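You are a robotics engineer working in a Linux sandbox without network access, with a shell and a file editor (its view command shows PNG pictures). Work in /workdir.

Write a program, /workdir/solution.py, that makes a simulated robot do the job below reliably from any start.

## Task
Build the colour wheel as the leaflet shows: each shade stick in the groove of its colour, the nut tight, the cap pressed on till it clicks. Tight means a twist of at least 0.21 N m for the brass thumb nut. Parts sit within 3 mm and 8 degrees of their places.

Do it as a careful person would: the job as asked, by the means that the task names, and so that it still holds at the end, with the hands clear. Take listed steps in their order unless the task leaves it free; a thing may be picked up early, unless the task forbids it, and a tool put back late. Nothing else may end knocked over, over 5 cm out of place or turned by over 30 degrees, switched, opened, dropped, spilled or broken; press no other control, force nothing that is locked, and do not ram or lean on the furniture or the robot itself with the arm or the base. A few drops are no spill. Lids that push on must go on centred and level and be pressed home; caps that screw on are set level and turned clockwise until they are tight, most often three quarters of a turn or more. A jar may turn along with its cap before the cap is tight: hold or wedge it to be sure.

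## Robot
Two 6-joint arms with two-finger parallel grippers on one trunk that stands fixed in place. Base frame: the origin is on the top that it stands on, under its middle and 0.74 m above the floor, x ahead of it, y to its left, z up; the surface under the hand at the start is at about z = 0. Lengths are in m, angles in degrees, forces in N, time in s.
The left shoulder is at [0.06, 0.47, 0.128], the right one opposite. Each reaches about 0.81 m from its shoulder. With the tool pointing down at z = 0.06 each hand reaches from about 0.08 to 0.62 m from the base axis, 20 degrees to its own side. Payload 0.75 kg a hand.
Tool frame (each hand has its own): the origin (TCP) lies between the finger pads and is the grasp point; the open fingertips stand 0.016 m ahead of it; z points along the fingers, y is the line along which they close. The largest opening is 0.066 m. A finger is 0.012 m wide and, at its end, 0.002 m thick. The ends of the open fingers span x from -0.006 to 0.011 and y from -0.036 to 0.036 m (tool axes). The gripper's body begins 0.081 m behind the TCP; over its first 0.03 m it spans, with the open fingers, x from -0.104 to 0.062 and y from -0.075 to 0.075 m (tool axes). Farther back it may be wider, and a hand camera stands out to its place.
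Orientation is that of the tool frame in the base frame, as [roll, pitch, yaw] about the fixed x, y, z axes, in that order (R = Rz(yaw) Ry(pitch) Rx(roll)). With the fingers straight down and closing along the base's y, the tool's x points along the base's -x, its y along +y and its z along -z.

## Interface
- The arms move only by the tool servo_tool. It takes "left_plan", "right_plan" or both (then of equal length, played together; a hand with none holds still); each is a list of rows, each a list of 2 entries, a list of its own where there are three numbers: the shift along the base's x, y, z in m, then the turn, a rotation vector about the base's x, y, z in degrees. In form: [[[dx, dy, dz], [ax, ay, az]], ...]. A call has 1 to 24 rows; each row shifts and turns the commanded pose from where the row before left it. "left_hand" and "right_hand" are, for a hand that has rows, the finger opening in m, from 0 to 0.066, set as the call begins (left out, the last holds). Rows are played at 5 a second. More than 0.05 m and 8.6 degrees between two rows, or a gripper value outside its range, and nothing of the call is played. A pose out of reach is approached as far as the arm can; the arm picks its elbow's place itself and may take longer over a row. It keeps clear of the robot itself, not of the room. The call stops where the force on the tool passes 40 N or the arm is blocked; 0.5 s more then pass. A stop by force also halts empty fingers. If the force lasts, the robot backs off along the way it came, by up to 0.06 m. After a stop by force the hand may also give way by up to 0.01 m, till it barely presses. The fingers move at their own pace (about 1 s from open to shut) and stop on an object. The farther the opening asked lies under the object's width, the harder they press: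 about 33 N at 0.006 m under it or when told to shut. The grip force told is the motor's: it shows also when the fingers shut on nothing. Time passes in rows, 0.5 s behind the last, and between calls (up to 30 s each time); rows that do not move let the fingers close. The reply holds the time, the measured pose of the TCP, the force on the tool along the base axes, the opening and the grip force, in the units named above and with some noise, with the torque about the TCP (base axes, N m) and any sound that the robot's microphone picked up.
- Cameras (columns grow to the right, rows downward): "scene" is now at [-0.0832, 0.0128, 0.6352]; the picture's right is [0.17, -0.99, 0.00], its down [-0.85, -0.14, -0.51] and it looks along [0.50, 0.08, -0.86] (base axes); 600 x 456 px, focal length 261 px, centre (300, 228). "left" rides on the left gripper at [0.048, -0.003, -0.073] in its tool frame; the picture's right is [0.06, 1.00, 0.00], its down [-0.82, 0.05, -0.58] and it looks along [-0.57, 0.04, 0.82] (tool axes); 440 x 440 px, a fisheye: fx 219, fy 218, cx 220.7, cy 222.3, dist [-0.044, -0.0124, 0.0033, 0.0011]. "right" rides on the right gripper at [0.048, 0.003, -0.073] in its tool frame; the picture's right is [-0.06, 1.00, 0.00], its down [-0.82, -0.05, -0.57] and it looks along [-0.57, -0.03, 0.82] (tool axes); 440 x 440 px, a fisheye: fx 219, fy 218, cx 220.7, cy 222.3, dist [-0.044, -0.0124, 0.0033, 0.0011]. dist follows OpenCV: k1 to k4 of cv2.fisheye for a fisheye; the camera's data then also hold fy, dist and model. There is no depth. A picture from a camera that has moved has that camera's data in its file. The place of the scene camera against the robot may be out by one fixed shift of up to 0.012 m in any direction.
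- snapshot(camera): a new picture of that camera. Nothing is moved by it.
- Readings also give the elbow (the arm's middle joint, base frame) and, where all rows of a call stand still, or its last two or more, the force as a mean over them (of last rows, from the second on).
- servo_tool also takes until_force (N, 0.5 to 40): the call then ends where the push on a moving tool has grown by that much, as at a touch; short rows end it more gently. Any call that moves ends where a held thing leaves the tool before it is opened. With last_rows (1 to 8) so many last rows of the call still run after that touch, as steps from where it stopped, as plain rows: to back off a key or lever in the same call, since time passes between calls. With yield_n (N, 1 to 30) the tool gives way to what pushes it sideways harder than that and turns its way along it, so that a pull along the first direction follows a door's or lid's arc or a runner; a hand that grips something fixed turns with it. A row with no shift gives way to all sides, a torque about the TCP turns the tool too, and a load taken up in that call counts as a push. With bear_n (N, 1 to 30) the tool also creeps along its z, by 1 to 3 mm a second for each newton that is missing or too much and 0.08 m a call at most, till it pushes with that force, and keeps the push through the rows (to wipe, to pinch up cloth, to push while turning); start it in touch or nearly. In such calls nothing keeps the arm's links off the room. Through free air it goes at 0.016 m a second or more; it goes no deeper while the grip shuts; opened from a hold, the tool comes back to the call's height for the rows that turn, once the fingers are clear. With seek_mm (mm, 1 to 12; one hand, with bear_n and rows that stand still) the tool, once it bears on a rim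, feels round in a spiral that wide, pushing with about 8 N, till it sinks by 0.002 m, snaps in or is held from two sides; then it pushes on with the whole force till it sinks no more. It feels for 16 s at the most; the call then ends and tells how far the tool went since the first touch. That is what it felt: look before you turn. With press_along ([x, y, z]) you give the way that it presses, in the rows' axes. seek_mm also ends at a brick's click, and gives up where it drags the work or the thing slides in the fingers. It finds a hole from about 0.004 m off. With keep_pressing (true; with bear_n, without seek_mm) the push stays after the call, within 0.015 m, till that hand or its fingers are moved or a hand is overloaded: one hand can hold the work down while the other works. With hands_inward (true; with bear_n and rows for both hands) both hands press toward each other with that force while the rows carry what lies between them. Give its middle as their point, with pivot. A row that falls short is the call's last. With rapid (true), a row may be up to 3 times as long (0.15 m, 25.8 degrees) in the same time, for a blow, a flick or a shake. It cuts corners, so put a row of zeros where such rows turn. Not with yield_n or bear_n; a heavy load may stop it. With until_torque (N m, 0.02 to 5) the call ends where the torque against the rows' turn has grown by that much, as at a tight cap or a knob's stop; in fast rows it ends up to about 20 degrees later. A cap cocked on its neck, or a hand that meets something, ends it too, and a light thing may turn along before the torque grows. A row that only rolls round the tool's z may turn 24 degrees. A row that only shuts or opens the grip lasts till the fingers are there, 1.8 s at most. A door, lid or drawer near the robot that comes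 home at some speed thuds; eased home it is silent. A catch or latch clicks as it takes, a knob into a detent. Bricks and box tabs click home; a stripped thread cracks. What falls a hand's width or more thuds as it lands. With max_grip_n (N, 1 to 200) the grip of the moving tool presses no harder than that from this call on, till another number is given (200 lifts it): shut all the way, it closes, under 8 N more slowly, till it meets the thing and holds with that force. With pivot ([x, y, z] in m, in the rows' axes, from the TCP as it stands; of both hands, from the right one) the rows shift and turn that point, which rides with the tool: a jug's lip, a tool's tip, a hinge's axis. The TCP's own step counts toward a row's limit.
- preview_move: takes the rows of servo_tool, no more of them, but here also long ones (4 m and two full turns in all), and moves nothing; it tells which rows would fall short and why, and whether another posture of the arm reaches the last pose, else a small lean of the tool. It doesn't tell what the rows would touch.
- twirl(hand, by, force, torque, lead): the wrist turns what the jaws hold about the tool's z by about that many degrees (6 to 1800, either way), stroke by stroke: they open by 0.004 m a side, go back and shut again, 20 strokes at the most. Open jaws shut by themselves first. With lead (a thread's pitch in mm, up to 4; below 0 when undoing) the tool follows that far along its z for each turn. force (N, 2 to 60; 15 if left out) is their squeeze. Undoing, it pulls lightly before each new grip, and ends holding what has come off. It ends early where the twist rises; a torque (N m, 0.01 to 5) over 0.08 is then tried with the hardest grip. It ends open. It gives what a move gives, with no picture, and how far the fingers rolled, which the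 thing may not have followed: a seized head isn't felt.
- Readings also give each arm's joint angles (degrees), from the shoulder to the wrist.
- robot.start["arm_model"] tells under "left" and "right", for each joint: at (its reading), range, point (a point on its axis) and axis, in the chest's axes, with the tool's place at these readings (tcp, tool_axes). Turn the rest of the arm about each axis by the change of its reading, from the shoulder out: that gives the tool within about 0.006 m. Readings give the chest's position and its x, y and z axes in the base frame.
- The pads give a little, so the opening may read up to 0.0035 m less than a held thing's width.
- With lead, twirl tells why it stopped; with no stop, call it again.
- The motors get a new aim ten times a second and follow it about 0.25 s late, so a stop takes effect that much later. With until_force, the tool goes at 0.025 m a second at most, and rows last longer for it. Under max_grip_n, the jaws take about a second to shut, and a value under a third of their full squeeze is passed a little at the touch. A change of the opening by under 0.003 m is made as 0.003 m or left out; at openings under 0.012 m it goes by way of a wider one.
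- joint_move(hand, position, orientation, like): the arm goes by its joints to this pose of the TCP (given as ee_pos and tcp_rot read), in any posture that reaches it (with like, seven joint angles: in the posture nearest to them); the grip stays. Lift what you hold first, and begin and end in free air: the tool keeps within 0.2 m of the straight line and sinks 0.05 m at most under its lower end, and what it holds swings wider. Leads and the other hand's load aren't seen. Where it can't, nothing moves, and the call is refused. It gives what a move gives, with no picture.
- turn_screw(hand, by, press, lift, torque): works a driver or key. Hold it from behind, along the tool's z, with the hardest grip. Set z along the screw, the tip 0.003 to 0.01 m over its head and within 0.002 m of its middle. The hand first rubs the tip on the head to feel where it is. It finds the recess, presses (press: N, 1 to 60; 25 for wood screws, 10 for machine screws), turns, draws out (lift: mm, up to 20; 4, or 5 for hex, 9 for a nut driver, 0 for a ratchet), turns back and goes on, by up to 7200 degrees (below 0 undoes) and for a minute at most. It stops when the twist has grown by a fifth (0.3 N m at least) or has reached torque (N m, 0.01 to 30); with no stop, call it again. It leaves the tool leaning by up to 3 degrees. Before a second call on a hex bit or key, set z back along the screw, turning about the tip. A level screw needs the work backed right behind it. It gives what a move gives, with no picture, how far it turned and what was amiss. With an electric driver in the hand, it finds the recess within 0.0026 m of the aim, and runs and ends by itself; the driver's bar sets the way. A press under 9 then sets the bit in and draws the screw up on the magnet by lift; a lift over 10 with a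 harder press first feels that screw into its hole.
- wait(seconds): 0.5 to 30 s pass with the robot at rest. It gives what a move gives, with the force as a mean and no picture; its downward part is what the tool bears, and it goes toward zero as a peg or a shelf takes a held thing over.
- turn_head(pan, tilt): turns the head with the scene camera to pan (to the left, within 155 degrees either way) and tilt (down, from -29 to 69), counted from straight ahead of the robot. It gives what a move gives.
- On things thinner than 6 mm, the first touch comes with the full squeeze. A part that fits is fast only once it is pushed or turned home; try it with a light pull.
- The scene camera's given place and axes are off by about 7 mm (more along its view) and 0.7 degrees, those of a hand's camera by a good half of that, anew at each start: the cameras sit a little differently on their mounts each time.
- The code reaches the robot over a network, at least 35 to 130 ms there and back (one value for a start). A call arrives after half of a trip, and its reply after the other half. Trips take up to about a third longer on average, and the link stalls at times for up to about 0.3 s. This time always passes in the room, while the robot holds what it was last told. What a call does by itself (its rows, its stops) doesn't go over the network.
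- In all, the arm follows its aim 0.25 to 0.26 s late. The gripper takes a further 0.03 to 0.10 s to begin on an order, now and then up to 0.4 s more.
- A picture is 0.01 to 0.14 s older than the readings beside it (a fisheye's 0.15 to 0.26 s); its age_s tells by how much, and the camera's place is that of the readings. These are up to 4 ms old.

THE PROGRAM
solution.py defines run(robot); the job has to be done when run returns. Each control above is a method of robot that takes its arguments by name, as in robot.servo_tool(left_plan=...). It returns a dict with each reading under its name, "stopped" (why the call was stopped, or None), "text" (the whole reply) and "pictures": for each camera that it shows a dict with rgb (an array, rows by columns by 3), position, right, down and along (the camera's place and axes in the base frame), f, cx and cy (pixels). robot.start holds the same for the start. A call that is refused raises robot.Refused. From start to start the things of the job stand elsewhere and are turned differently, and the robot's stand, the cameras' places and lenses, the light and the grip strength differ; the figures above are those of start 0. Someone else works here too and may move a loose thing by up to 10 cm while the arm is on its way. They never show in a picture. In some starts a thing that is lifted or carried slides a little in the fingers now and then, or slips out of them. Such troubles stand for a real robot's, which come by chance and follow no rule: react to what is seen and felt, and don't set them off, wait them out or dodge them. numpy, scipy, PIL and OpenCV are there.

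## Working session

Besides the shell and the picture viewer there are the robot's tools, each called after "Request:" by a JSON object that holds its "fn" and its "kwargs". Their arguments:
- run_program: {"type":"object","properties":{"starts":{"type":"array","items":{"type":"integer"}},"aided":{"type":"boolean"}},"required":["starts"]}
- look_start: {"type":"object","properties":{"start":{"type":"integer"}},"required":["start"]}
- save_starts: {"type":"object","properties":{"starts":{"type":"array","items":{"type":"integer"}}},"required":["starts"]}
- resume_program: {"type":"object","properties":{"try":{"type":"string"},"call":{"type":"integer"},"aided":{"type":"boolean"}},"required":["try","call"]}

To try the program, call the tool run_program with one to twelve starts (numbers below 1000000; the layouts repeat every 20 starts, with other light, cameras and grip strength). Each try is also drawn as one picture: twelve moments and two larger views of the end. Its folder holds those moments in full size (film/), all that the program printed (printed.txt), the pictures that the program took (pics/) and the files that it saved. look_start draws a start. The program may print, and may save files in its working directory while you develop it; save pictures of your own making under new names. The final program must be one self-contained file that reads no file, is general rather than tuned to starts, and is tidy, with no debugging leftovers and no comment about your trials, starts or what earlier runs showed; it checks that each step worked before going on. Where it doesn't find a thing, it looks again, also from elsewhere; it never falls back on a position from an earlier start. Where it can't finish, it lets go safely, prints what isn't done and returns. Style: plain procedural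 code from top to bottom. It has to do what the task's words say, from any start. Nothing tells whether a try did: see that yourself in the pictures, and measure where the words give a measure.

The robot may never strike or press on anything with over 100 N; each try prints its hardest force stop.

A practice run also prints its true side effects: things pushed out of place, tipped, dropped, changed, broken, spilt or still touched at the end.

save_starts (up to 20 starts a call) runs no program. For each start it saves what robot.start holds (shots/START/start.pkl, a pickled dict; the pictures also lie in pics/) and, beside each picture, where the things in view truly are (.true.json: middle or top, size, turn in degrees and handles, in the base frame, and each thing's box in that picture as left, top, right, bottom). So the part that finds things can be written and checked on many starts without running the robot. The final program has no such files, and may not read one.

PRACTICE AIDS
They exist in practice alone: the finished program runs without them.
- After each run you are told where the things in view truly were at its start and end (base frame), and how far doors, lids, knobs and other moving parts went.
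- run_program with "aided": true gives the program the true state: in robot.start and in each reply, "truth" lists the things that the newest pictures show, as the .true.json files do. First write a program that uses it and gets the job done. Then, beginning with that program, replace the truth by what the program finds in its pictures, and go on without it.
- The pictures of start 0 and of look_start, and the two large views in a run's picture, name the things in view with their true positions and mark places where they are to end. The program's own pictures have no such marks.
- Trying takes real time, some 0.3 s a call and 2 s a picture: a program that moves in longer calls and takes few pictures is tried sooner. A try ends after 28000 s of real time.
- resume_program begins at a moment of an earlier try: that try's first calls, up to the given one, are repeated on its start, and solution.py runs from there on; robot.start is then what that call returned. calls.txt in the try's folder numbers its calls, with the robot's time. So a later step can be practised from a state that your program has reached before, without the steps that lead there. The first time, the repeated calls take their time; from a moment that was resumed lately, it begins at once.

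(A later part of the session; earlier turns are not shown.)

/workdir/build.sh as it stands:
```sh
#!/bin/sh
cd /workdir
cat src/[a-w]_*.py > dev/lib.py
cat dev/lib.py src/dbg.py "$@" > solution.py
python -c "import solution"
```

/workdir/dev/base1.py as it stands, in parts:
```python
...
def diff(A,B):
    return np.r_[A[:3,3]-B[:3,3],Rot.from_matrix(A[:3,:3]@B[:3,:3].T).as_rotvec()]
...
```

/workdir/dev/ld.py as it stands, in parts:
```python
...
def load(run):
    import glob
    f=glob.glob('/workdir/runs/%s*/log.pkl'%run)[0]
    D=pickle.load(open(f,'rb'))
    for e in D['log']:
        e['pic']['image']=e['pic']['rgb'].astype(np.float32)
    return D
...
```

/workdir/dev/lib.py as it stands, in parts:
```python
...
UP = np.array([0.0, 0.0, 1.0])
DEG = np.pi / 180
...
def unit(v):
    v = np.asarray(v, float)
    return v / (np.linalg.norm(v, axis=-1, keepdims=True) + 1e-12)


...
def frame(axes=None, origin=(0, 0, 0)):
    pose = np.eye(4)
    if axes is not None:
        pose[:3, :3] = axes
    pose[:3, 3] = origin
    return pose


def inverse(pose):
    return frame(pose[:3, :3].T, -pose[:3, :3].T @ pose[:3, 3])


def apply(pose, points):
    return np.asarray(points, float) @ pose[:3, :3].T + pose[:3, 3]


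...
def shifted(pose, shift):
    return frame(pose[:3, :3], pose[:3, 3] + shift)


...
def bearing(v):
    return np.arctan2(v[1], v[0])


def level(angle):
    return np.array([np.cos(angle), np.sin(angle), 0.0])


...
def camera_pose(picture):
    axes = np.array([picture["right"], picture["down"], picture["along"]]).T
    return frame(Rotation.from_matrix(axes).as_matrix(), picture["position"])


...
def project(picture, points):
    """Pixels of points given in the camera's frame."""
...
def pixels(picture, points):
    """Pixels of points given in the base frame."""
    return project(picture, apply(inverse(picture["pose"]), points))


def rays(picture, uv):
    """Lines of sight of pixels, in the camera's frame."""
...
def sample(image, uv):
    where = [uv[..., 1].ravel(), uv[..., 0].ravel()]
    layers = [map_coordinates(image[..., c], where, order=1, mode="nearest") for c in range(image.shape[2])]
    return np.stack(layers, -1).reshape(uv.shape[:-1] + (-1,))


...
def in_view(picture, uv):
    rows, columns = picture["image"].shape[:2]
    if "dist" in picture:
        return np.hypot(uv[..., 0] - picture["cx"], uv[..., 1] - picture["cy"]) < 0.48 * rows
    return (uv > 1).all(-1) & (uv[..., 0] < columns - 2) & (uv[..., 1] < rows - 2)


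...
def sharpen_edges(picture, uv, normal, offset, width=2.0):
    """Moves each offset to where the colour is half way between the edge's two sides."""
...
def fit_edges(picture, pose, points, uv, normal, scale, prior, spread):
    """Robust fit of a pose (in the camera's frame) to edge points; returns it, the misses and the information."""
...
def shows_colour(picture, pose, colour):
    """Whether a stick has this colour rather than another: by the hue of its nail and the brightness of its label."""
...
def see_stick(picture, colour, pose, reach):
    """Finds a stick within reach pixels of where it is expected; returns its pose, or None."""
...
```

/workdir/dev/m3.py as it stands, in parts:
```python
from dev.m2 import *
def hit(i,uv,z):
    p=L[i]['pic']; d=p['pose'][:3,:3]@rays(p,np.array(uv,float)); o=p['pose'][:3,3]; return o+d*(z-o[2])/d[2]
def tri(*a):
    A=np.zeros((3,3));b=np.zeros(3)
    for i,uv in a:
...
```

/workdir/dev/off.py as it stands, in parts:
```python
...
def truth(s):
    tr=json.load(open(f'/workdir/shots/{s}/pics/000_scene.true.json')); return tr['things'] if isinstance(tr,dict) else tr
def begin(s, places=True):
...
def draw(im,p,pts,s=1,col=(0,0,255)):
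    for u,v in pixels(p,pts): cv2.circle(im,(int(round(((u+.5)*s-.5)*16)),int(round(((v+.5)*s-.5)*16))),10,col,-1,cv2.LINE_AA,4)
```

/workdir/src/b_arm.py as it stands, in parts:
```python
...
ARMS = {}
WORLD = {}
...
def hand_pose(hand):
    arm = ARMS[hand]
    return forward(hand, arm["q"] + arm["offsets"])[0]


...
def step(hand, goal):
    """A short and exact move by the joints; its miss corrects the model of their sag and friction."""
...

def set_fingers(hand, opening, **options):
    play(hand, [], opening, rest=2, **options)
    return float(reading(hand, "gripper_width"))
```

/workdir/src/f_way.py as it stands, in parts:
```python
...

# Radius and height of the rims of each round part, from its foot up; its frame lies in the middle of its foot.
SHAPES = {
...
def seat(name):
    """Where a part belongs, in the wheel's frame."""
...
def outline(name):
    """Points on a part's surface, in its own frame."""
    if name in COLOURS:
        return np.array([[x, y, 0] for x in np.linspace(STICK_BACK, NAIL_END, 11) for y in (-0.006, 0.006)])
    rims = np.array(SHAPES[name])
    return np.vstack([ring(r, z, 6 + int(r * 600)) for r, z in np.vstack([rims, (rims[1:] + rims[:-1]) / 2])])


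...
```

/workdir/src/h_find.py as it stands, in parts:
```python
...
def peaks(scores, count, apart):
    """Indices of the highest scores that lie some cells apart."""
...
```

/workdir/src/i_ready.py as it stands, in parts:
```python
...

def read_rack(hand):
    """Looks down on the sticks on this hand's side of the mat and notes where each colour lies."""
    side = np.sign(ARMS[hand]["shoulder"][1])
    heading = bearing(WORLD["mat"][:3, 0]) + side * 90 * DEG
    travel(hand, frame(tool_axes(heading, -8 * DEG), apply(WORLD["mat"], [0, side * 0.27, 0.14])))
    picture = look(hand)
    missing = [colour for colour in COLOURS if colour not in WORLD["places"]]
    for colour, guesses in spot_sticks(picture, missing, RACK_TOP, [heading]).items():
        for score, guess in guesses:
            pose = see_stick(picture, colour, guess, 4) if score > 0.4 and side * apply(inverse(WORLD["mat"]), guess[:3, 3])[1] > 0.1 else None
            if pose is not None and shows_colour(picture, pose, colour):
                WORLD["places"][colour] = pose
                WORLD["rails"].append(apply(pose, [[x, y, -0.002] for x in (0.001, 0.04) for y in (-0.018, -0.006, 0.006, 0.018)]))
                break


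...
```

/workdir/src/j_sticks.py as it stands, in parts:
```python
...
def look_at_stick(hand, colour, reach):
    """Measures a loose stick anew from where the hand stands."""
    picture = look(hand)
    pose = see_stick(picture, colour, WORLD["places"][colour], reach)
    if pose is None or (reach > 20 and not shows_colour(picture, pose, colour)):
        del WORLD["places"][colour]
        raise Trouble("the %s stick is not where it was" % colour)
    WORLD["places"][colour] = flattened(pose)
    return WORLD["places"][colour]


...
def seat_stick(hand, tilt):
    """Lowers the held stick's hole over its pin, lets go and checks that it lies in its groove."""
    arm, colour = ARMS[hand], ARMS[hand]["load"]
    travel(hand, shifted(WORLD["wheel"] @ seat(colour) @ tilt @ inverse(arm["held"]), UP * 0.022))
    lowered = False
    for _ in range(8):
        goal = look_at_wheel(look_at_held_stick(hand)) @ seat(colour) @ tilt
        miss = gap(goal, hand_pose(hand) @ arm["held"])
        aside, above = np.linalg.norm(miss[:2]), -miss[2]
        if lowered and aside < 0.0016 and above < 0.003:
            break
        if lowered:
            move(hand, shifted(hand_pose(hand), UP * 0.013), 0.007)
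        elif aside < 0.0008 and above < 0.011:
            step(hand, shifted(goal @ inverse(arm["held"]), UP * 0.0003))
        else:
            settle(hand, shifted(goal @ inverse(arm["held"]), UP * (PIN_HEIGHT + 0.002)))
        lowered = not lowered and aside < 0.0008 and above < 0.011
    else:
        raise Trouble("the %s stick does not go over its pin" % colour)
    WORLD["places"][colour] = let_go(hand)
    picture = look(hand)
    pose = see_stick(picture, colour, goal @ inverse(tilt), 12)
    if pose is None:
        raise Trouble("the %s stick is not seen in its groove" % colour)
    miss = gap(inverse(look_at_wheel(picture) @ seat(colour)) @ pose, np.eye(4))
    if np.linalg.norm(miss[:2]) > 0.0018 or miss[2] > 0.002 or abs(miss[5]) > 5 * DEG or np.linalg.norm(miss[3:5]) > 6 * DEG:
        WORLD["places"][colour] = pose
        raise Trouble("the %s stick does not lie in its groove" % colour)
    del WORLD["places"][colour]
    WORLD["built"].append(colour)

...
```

View /tmp/a.png

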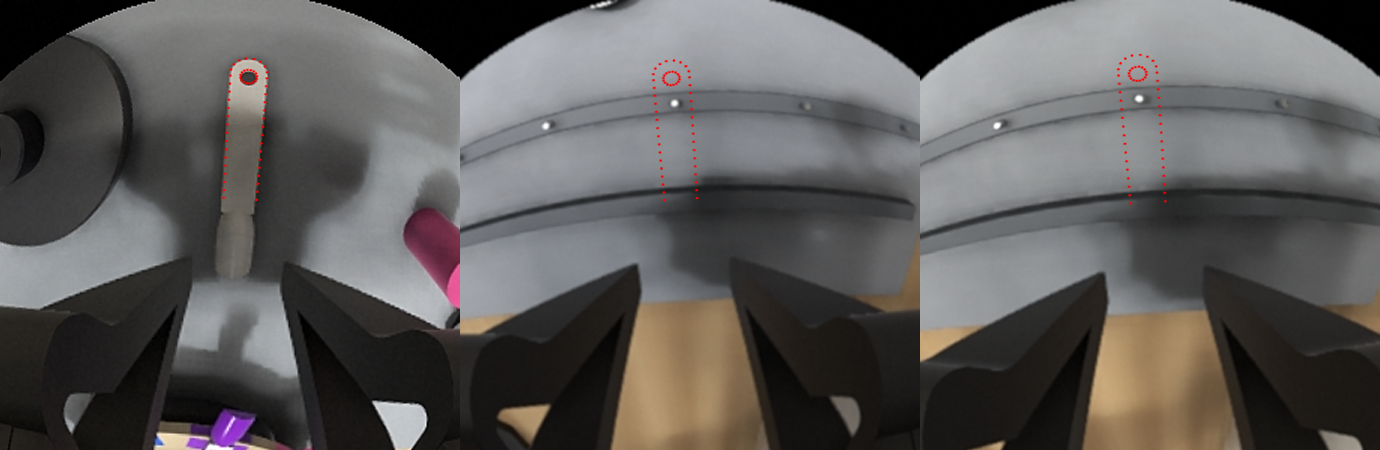

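```bash
cd /workdir; python - <<'E'
s=open('src/j_sticks.py').read()
s=s.replace("if pose is None or (reach > 20 and not shows_colour(picture, pose, colour)):","if pose is None:")
s=s.replace("            step(hand, shifted(goal @ inverse(arm[\"held\"]), UP * 0.0003))","            lower(hand, shifted(goal @ inverse(arm[\"held\"]), UP * 0.0003))")
s=s.replace("above < 0.003:","above < 0.0035:")
open('src/j_sticks.py','w').write(s)
s=open('src/b_arm.py').read()
s=s.replace('''def set_fingers(''','''def lower(hand, goal):
    """Steps down to the goal, and a little further if the arm stops short of it."""
    step(hand, goal)
    short = hand_pose(hand)[2, 3] - goal[2, 3]
    if short > 0.0015:
        step(hand, shifted(goal, -UP * min(short / 2, 0.002)))


def set_fingers(''')
open('src/b_arm.py','w').write(s)
s=open('src/i_ready.py').read()
s=s.replace('''            pose = see_stick(picture, colour, guess, 4) if score > 0.4 and side * apply(inverse(WORLD["mat"]), guess[:3, 3])[1] > 0.1 else None
''','''            likely = score > 0.4 and side * apply(inverse(WORLD["mat"]), guess[:3, 3])[1] > 0.1 and not taken(colour, guess)
            pose = see_stick(picture, colour, guess, 4) if likely else None
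''')
s=s.replace('''def read_rack(''','''def taken(name, pose):
    """Whether another part is known to lie where this one is thought to be."""
    middle = apply(pose, outline(name).mean(0))
    others = dict(WORLD["places"], **{other: WORLD["wheel"] @ seat(other) for other in WORLD["built"]})
    return any(np.linalg.norm(apply(at, outline(other).mean(0)) - middle) < 0.016 for other, at in others.items() if other != name)


def read_rack(''')
open('src/i_ready.py','w').write(s)
E
cat > src/f_round.py <<'E'


# ---------------------------------------------------------------- seeing round parts

# Radius and height of the rims of each round part, from its foot up; its frame lies in the middle of its foot.
SHAPES = {
    "cover": ((0.044, 0), (0.044, 0.006), (0.014, 0.006), (0.014, 0.022)),
    "sleeve": ((0.011, 0), (0.011, 0.036)),
    "washer": ((0.011, 0), (0.011, 0.002)),
    "nut": ((0.015, 0), (0.015, 0.015)),
    "cap": ((0.00865, 0), (0.00865, 0.011), (0.0075, 0.0153), (0.0045, 0.0184), (0.001, 0.0195))}
BORES = {"cover": 0.0044, "sleeve": 0.0044, "washer": 0.0043, "nut": 0.0041}


def round_edges(name, eye):
    """Points on the outline and the creases of a round part as seen from a point of its frame, and the edges' directions."""
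    rims = np.array(SHAPES[name])
    profile = np.vstack([[0, 0], rims, [0, rims[-1, 1]]])
    normals = unit(np.diff(profile, axis=0)[:, ::-1] * [1, -1])
    far, side = np.hypot(*eye[:2]), bearing(eye)
    points, along = [], []
    for k, (radius, height) in enumerate(list(rims) + [(BORES[name], rims[-1, 1])] * (name in BORES)):
        for angle in side + (np.arange(0, 1, 1 / int(12 + 1100 * radius)) + 0.01) * 2 * np.pi:
            sight = [far * np.cos(angle - side) - radius, eye[2] - height]
            faces = unit(normals[[k, k + 1] if k < len(rims) else [-1, -1]]) @ unit(sight) > 0.05
            sharp = k == len(rims) or normals[k] @ normals[k + 1] < 0.5
            if faces.sum() == 1 or (sharp and faces.all()):
                points.append(radius * level(angle) + UP * height)
                along.append(level(angle + np.pi / 2))
    for low, high, (outward, upward) in zip(rims, rims[1:], normals[1:]):
        cosine = (low[0] * outward - upward * (eye[2] - low[1])) / (far * outward + 1e-9)
        count = int(np.linalg.norm(high - low) * far / np.linalg.norm(eye) / 0.0015)
        for angle in side + np.arccos(cosine) * np.array([1, -1]) if abs(cosine) < 1 else ():
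            for radius, height in low + (high - low) * (np.arange(count)[:, None] + 0.5) / count:
                points.append(radius * level(angle) + UP * height)
                along.append(unit((high - low)[0] * level(angle) + UP * (high - low)[1]))
    return np.array(points), np.array(along)


def behind_fingers(picture, points):
    """Which points, given in the camera's frame, a finger hides."""
    mount = ARMS[picture["hand"]]["mount"]
    eye, sight = mount[:3, 3], points @ mount[:3, :3].T
    share = np.minimum((0.017 - eye[2]) / np.maximum(sight[:, 2], 1e-6), (eye[0] + 0.012) / np.maximum(-sight[:, 0], 1e-6))
    last = eye + np.minimum(share, 1)[:, None] * sight
    return (last[:, 0] < 0.014) & (np.abs(last[:, 1]) > picture["opening"] / 2 + 0.001)


def seen_edges(picture, name, pose):
    """The visible edge points of a round part at a pose in the camera's frame, their pixels and normals."""
    points, along = round_edges(name, inverse(pose)[:3, 3])
    uv = project(picture, apply(pose, points))
    tangent = unit(project(picture, apply(pose, points + 1e-4 * along)) - uv)
    keep = in_view(picture, uv) & ~behind_fingers(picture, apply(pose, points))
    return points[keep], uv[keep], tangent[keep] @ [[0, -1], [1, 0]]


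def edge_strength(picture, uv, normal):
    """How sharply the colour changes across these pixels along the normals, rather than along the edge."""
    if "slopes" not in picture:
        logs = np.log(cv2.GaussianBlur(picture["image"], (0, 0), 0.8) + 25)
        logs = 1.5 * logs - 0.5 * logs.mean(2, keepdims=True)
        dx, dy = cv2.Sobel(logs, -1, 1, 0) / 8, cv2.Sobel(logs, -1, 0, 1) / 8
        picture["slopes"] = np.dstack([(dx * dx).mean(2), (dx * dy).mean(2), (dy * dy).mean(2)])
    xx, xy, yy = np.moveaxis(sample(picture["slopes"], uv), -1, 0)
    across = xx * normal[..., 0] ** 2 + 2 * xy * normal[..., 0] * normal[..., 1] + yy * normal[..., 1] ** 2
    return np.sqrt(np.maximum(across, 0)) - np.sqrt(np.maximum(xx + yy - across, 0))


def fit_round(picture, name, pose, prior, spread):
    """Fits a round part's edges, in the camera's frame; returns its pose and the share of the edges that was found."""
    share = 0
    for reach, scale in ((3, 2), (2.5, 1.5), (2, 1), (1.5, 0.7), (1.5, 0.5)):
        points, uv, normal = seen_edges(picture, name, pose)
        if len(points) < 15:
            return pose, 0
        offsets = np.arange(-reach, reach + 0.01, 0.25)
        strength = edge_strength(picture, uv[:, None] + offsets[:, None] * normal[:, None], normal[:, None])
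        best = np.argmax(strength * np.exp(-0.3 * (offsets / reach) ** 2), 1)
        good = (strength[np.arange(len(uv)), best] > 0.008) & (best > 0) & (best < len(offsets) - 1)
        uv = sharpen_edges(picture, uv, normal, offsets[best], 1.6)
        pose, miss, _ = fit_edges(picture, pose, points[good], uv[good], normal[good], scale, prior, spread)
        share = (np.abs(miss) < 0.7).sum() / len(points)
    return pose, share


def see_round(picture, name, pose, reach, depth=0.002, tilt=0.01):
    """Finds a round part within reach pixels of where it is expected; returns its pose and how well it fits."""
    camera = picture["pose"]
    prior = inverse(camera) @ pose
    _, uv, normal = seen_edges(picture, name, prior)
    if len(uv) < 15:
        return pose, 0
    steps = np.arange(-reach, reach + 0.1, 1.0)
    shifts = np.stack(np.meshgrid(steps, steps), -1)
    scores = np.tanh(edge_strength(picture, uv + shifts[:, :, None], normal) / 0.025).mean(2)
    fits = []
    for cell in peaks(scores, 3, 3):
        sight = rays(picture, uv.mean(0) + np.array([[0, 0], shifts[cell]])) @ camera[:3, :3].T
        drop = pose[2, 3] + SHAPES[name][-1][1] / 2 - camera[2, 3]
        guess = inverse(camera) @ shifted(pose, drop * (sight[1] / sight[1, 2] - sight[0] / sight[0, 2]))
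        fits.append(fit_round(picture, name, guess, guess, [0.004, 0.004, depth, tilt, tilt, 0.001]))
    found, share = max(fits, key=lambda fit: fit[1])
    return camera @ found, share
E
git mv 2>/dev/null; mv src/f_way.py src/g_way.py; mv src/g_plan.py src/h_plan.py; mv src/h_find.py src/i_find.py; mv src/i_ready.py src/j_ready.py; mv src/j_sticks.py src/k_sticks.py
python - <<'E'
s=open('/workdir/src/g_way.py').read()
a=s.index('# Radius and height'); b=s.index('PARTS =')
s=s[:a]+s[b:]
open('/workdir/src/g_way.py','w').write(s)
E
./build.sh; cd dev; cat > q9.py <<'E'
from off import *
D=load('008'); begin(0)
print(D['log'][28]['arms']['left'].keys(), D['log'][28]['pic'].keys())
P={'washer':[.316,-.136,.016],'sleeve':[.446,-.154,.008],'cover':[.393,.147,.008]}
for e in D['log']:
    for t in e['truth'] or []:
        w=t['name'].split()[-1]
        if w in ('nut','cap'): P[w]=np.r_[t['centre'][:2],t['foot_top_z'][0]]
print(P)
ims=[]
for n,I in (('washer',(28,29,30)),('sleeve',(31,32)),('nut',(34,35,36)),('cover',(47,48,49)),('cap',(50,51,52))):
    for i in I:
        e=D['log'][i]; p=e['pic']; p['hand']=e['camera']; p['opening']=0.066; ARMS[p['hand']]['mount']=e['arms'][p['hand']]['mount']
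        t=time.time(); T,sh=see_round(p,n,frame(None,P[n]),30)
        print(n,i,(T[:3,3]*1e3).round(1),(T[:2,2]/DEG).round(1),round(sh,2),round(time.time()-t,2))
        pts,uv,_=seen_edges(p,n,inverse(p['pose'])@T); s=3 if n!='cover' else 1.5
        im=bgr(p['image'],s); draw(im,p,apply(T,pts),s,(0,255,0)); c=(uv.mean(0)*s).astype(int); im=np.pad(im,((130,130),(130,130),(0,0)))
        ims.append(im[c[1]:c[1]+260,c[0]:c[0]+260])
ims.append(ims[0]*0)
cv2.imwrite('/tmp/a.png',np.vstack([np.hstack(ims[k:k+5]) for k in range(0,15,5)]))
E
python q9.py
```

```text
Traceback (most recent call last):
  File "/workdir/dev/q9.py", line 3, in <module>
    print(D['log'][28]['arms']['left'].keys(), D['log'][28]['pic'].keys())
          ~~~~~~~~~~~~~~~~~~~~^^^^^^^^
TypeError: byte indices must be integers or slices, not str
```

View /tmp/a.png

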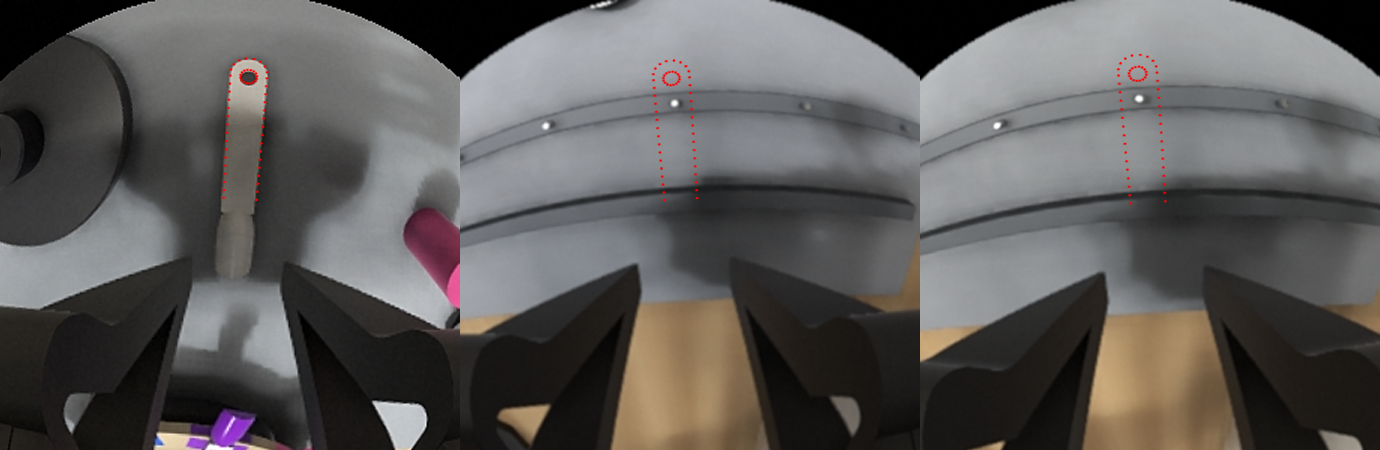

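```bash
cd /workdir/dev; sed -i "/^print(D\['log'\]\[28\]/d; s/e\['arms'\]\[p/pickle.loads(e['arms'])[p/" q9.py; python q9.py
```

```text
{'washer': [0.316, -0.136, 0.016], 'sleeve': [0.446, -0.154, 0.008], 'cover': [0.393, 0.147, 0.008]}
washer 28 [ 313.2 -135.6   17.2] [-0.  0.] 0.69 0.09
washer 29 [ 313.8 -135.8   16.2] [0. 0.] 0.63 0.09
washer 30 [ 312.7 -136.    16.9] [ 0.1 -0.2] 0.73 0.08
sleeve 31 [ 444.2 -155.4    8. ] [ 0.1 -0.2] 0.96 0.09
sleeve 32 [ 444.9 -155.2    7.7] [0.1 0.1] 0.91 0.1Traceback (most recent call last):
  File "/workdir/dev/q9.py", line 13, in <module>
    t=time.time(); T,sh=see_round(p,n,frame(None,P[n]),30)
                                                 ~^^^
KeyError: 'nut'
```

```bash
cd /workdir/dev; python - <<'E'
s=open('q9.py').read()
s=s.replace("print(P)","""def hit(i,uv,z):
    p=D['log'][i]['pic']; r=p['pose'][:3,:3]@rays(p,uv); o=p['pose'][:3,3]; return o+r*(z-o[2])/r[2]
P['nut']=hit(35,[90+(835-650)/1.25,60+(480-338)/1.25],0.023)-UP*0.015; P['cap']=hit(50,[90+(790-650)/1.25,60+(1158-1014)/1.25],0.02)-UP*0.012
print(P)""")
open('q9.py','w').write(s)
E
python q9.py
```

```text
{'washer': [0.316, -0.136, 0.016], 'sleeve': [0.446, -0.154, 0.008], 'cover': [0.393, 0.147, 0.008], 'nut': array([ 0.19, -0.04,  0.01]), 'cap': array([0.26, 0.15, 0.01])}
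washer 28 [ 313.2 -135.6   17.2] [-0.  0.] 0.69 0.09
washer 29 [ 313.8 -135.8   16.2] [0. 0.] 0.63 0.08
washer 30 [ 312.7 -136.    16.9] [ 0.1 -0.2] 0.73 0.08
sleeve 31 [ 444.2 -155.4    8. ] [ 0.1 -0.2] 0.96 0.1
sleeve 32 [ 444.9 -155.2    7.7] [0.1 0.1] 0.91 0.11
nut 34 [185.4 -42.4   7.8] [0. 0.] 1.0 0.08
nut 35 [185.8 -40.6   6.3] [-0.1 -0.2] 0.83 0.09
nut 36 [187.  -38.4   7.3] [ 0.  -0.1] 0.82 0.1
cover 47 [392.5 146.5   8.5] [-0.   0.3] 0.77 0.18
cover 48 [393.  146.    8.4] [-0.2  0.4] 0.59 0.15
cover 49 [393.7 145.9   8.9] [-0.1  0.4] 0.65 0.18Traceback (most recent call last):
  File "/workdir/dev/q9.py", line 16, in <module>
    t=time.time(); T,sh=see_round(p,n,frame(None,P[n]),30)
                        ~~~~~~~~~^^^^^^^^^^^^^^^^^^^^^^^^^
  File "/workdir/dev/lib.py", line 732, in see_round
    _, uv, normal = seen_edges(picture, name, prior)
                    ~~~~~~~~~~^^^^^^^^^^^^^^^^^^^^^^
  File "/workdir/dev/lib.py", line 692, in seen_edges
    points, along = round_edges(name, inverse(pose)[:3, 3])
                    ~~~~~~~~~~~^^^^^^^^^^^^^^^^^^^^^^^^^^^^
  File "/workdir/dev/lib.py", line 663, in round_edges
    for k, (radius, height) in enumerate(list(rims) + [(BORES[name], rims[-1, 1])] * (name in BORES)):
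                                                        ~~~~~^^^^^^
KeyError: 'cap'
```

View /tmp/a.png

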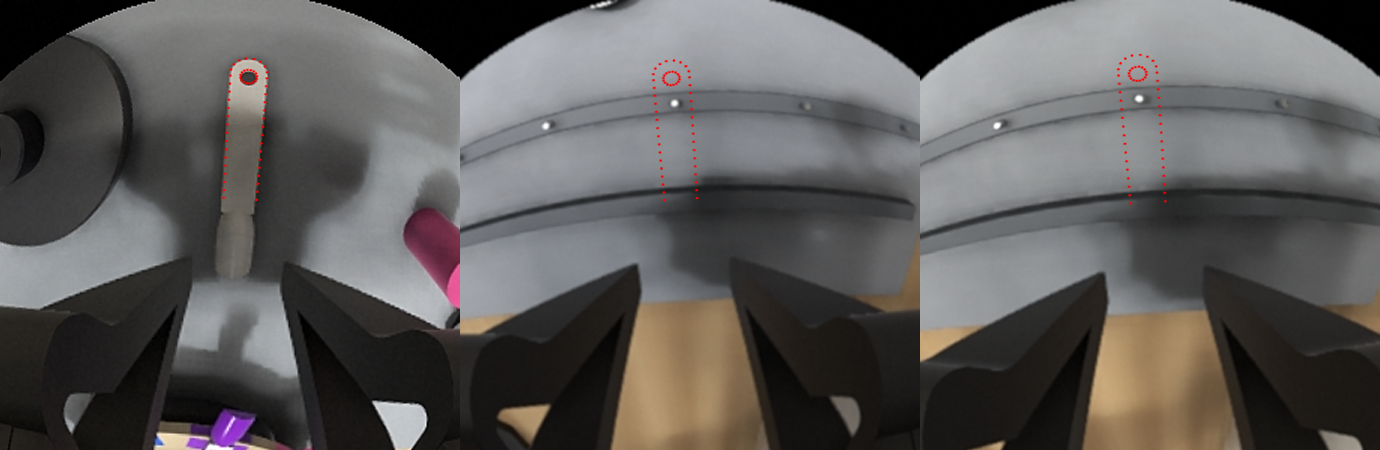

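```bash
cd /workdir; sed -i 's/list(rims) + \[(BORES\[name\], rims\[-1, 1\])\] \* (name in BORES)/list(rims) + ([(BORES[name], rims[-1, 1])] if name in BORES else [])/' src/f_round.py; ./build.sh; cd dev; python q9.py | tail -3
```

```text
cap 50 [257.6 146.7  10.4] [ 0.  -0.2] 0.93 0.08
cap 51 [257.1 147.2  11.4] [ 0.  -0.1] 0.76 0.08
cap 52 [258.4 145.4   8.7] [-0.1 -0. ] 0.95 0.09
```

View /tmp/a.png

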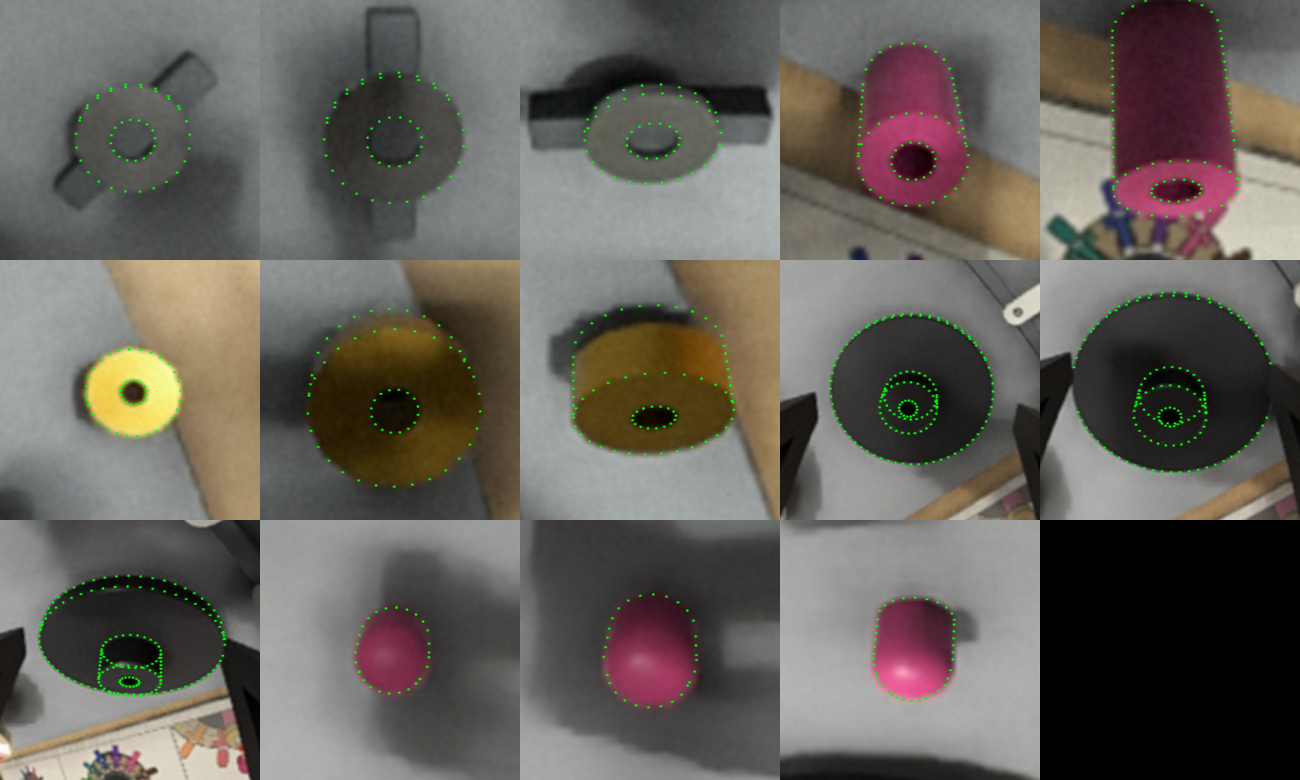

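```bash
cd /workdir/dev; cat > q5.py <<'E'
from off import *
ims=[]
for s in (6,14,9,8):
    p,P=begin(s)
    for t in truth(s):
        if t['name'].split()[-1] in ('sleeve','cap','nut'): print(s,t)
    u,v=pixels(p,P['sleeve'][:3,3]).astype(int); ims.append(bgr(p['rgb'][v-35:v+35,u-35:u+35],4.5,s))
for s in (6,14,9,8):
    p,P=begin(s); q=dict(WORLD['robot'].start['pictures']['right']); q['pose']=camera_pose(q)
    u,v=pixels(q,P['sleeve'][:3,3]).astype(int); ims.append(bgr(np.pad(q['rgb'],((35,35),(35,35),(0,0)))[v:v+70,u:u+70],4.5,s))
cv2.imwrite('/tmp/a.png',np.vstack([np.hstack(ims[:4]),np.hstack(ims[4:])]))
E
python q5.py
```

```text
6 {'name': 'pink grip sleeve', 'centre': [0.421, -0.163, 0.018], 'size': [0.022, 0.022, 0.036], 'yaw': -38.0, 'tilt': 58, 'foot_top_z': [-0.004, 0.04], 'box': [354, 153, 363, 168]}
14 {'name': 'pink grip sleeve', 'centre': [0.473, -0.086, 0.019], 'size': [0.022, 0.022, 0.036], 'yaw': 102.0, 'tilt': 51, 'foot_top_z': [-0.003, 0.042], 'box': [311, 187, 317, 197]}
9 {'name': 'pink grip sleeve', 'centre': [0.503, -0.164, 0.026], 'size': [0.022, 0.022, 0.036], 'yaw': 37.0, 'tilt': 0, 'foot_top_z': [0.008, 0.044], 'box': [318, 212, 326, 225]}
8 {'name': 'pink grip sleeve', 'centre': [0.449, -0.029, 0.026], 'size': [0.022, 0.022, 0.036], 'yaw': -91.0, 'tilt': 0, 'foot_top_z': [0.008, 0.044], 'box': [335, 216, 345, 230]}
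```

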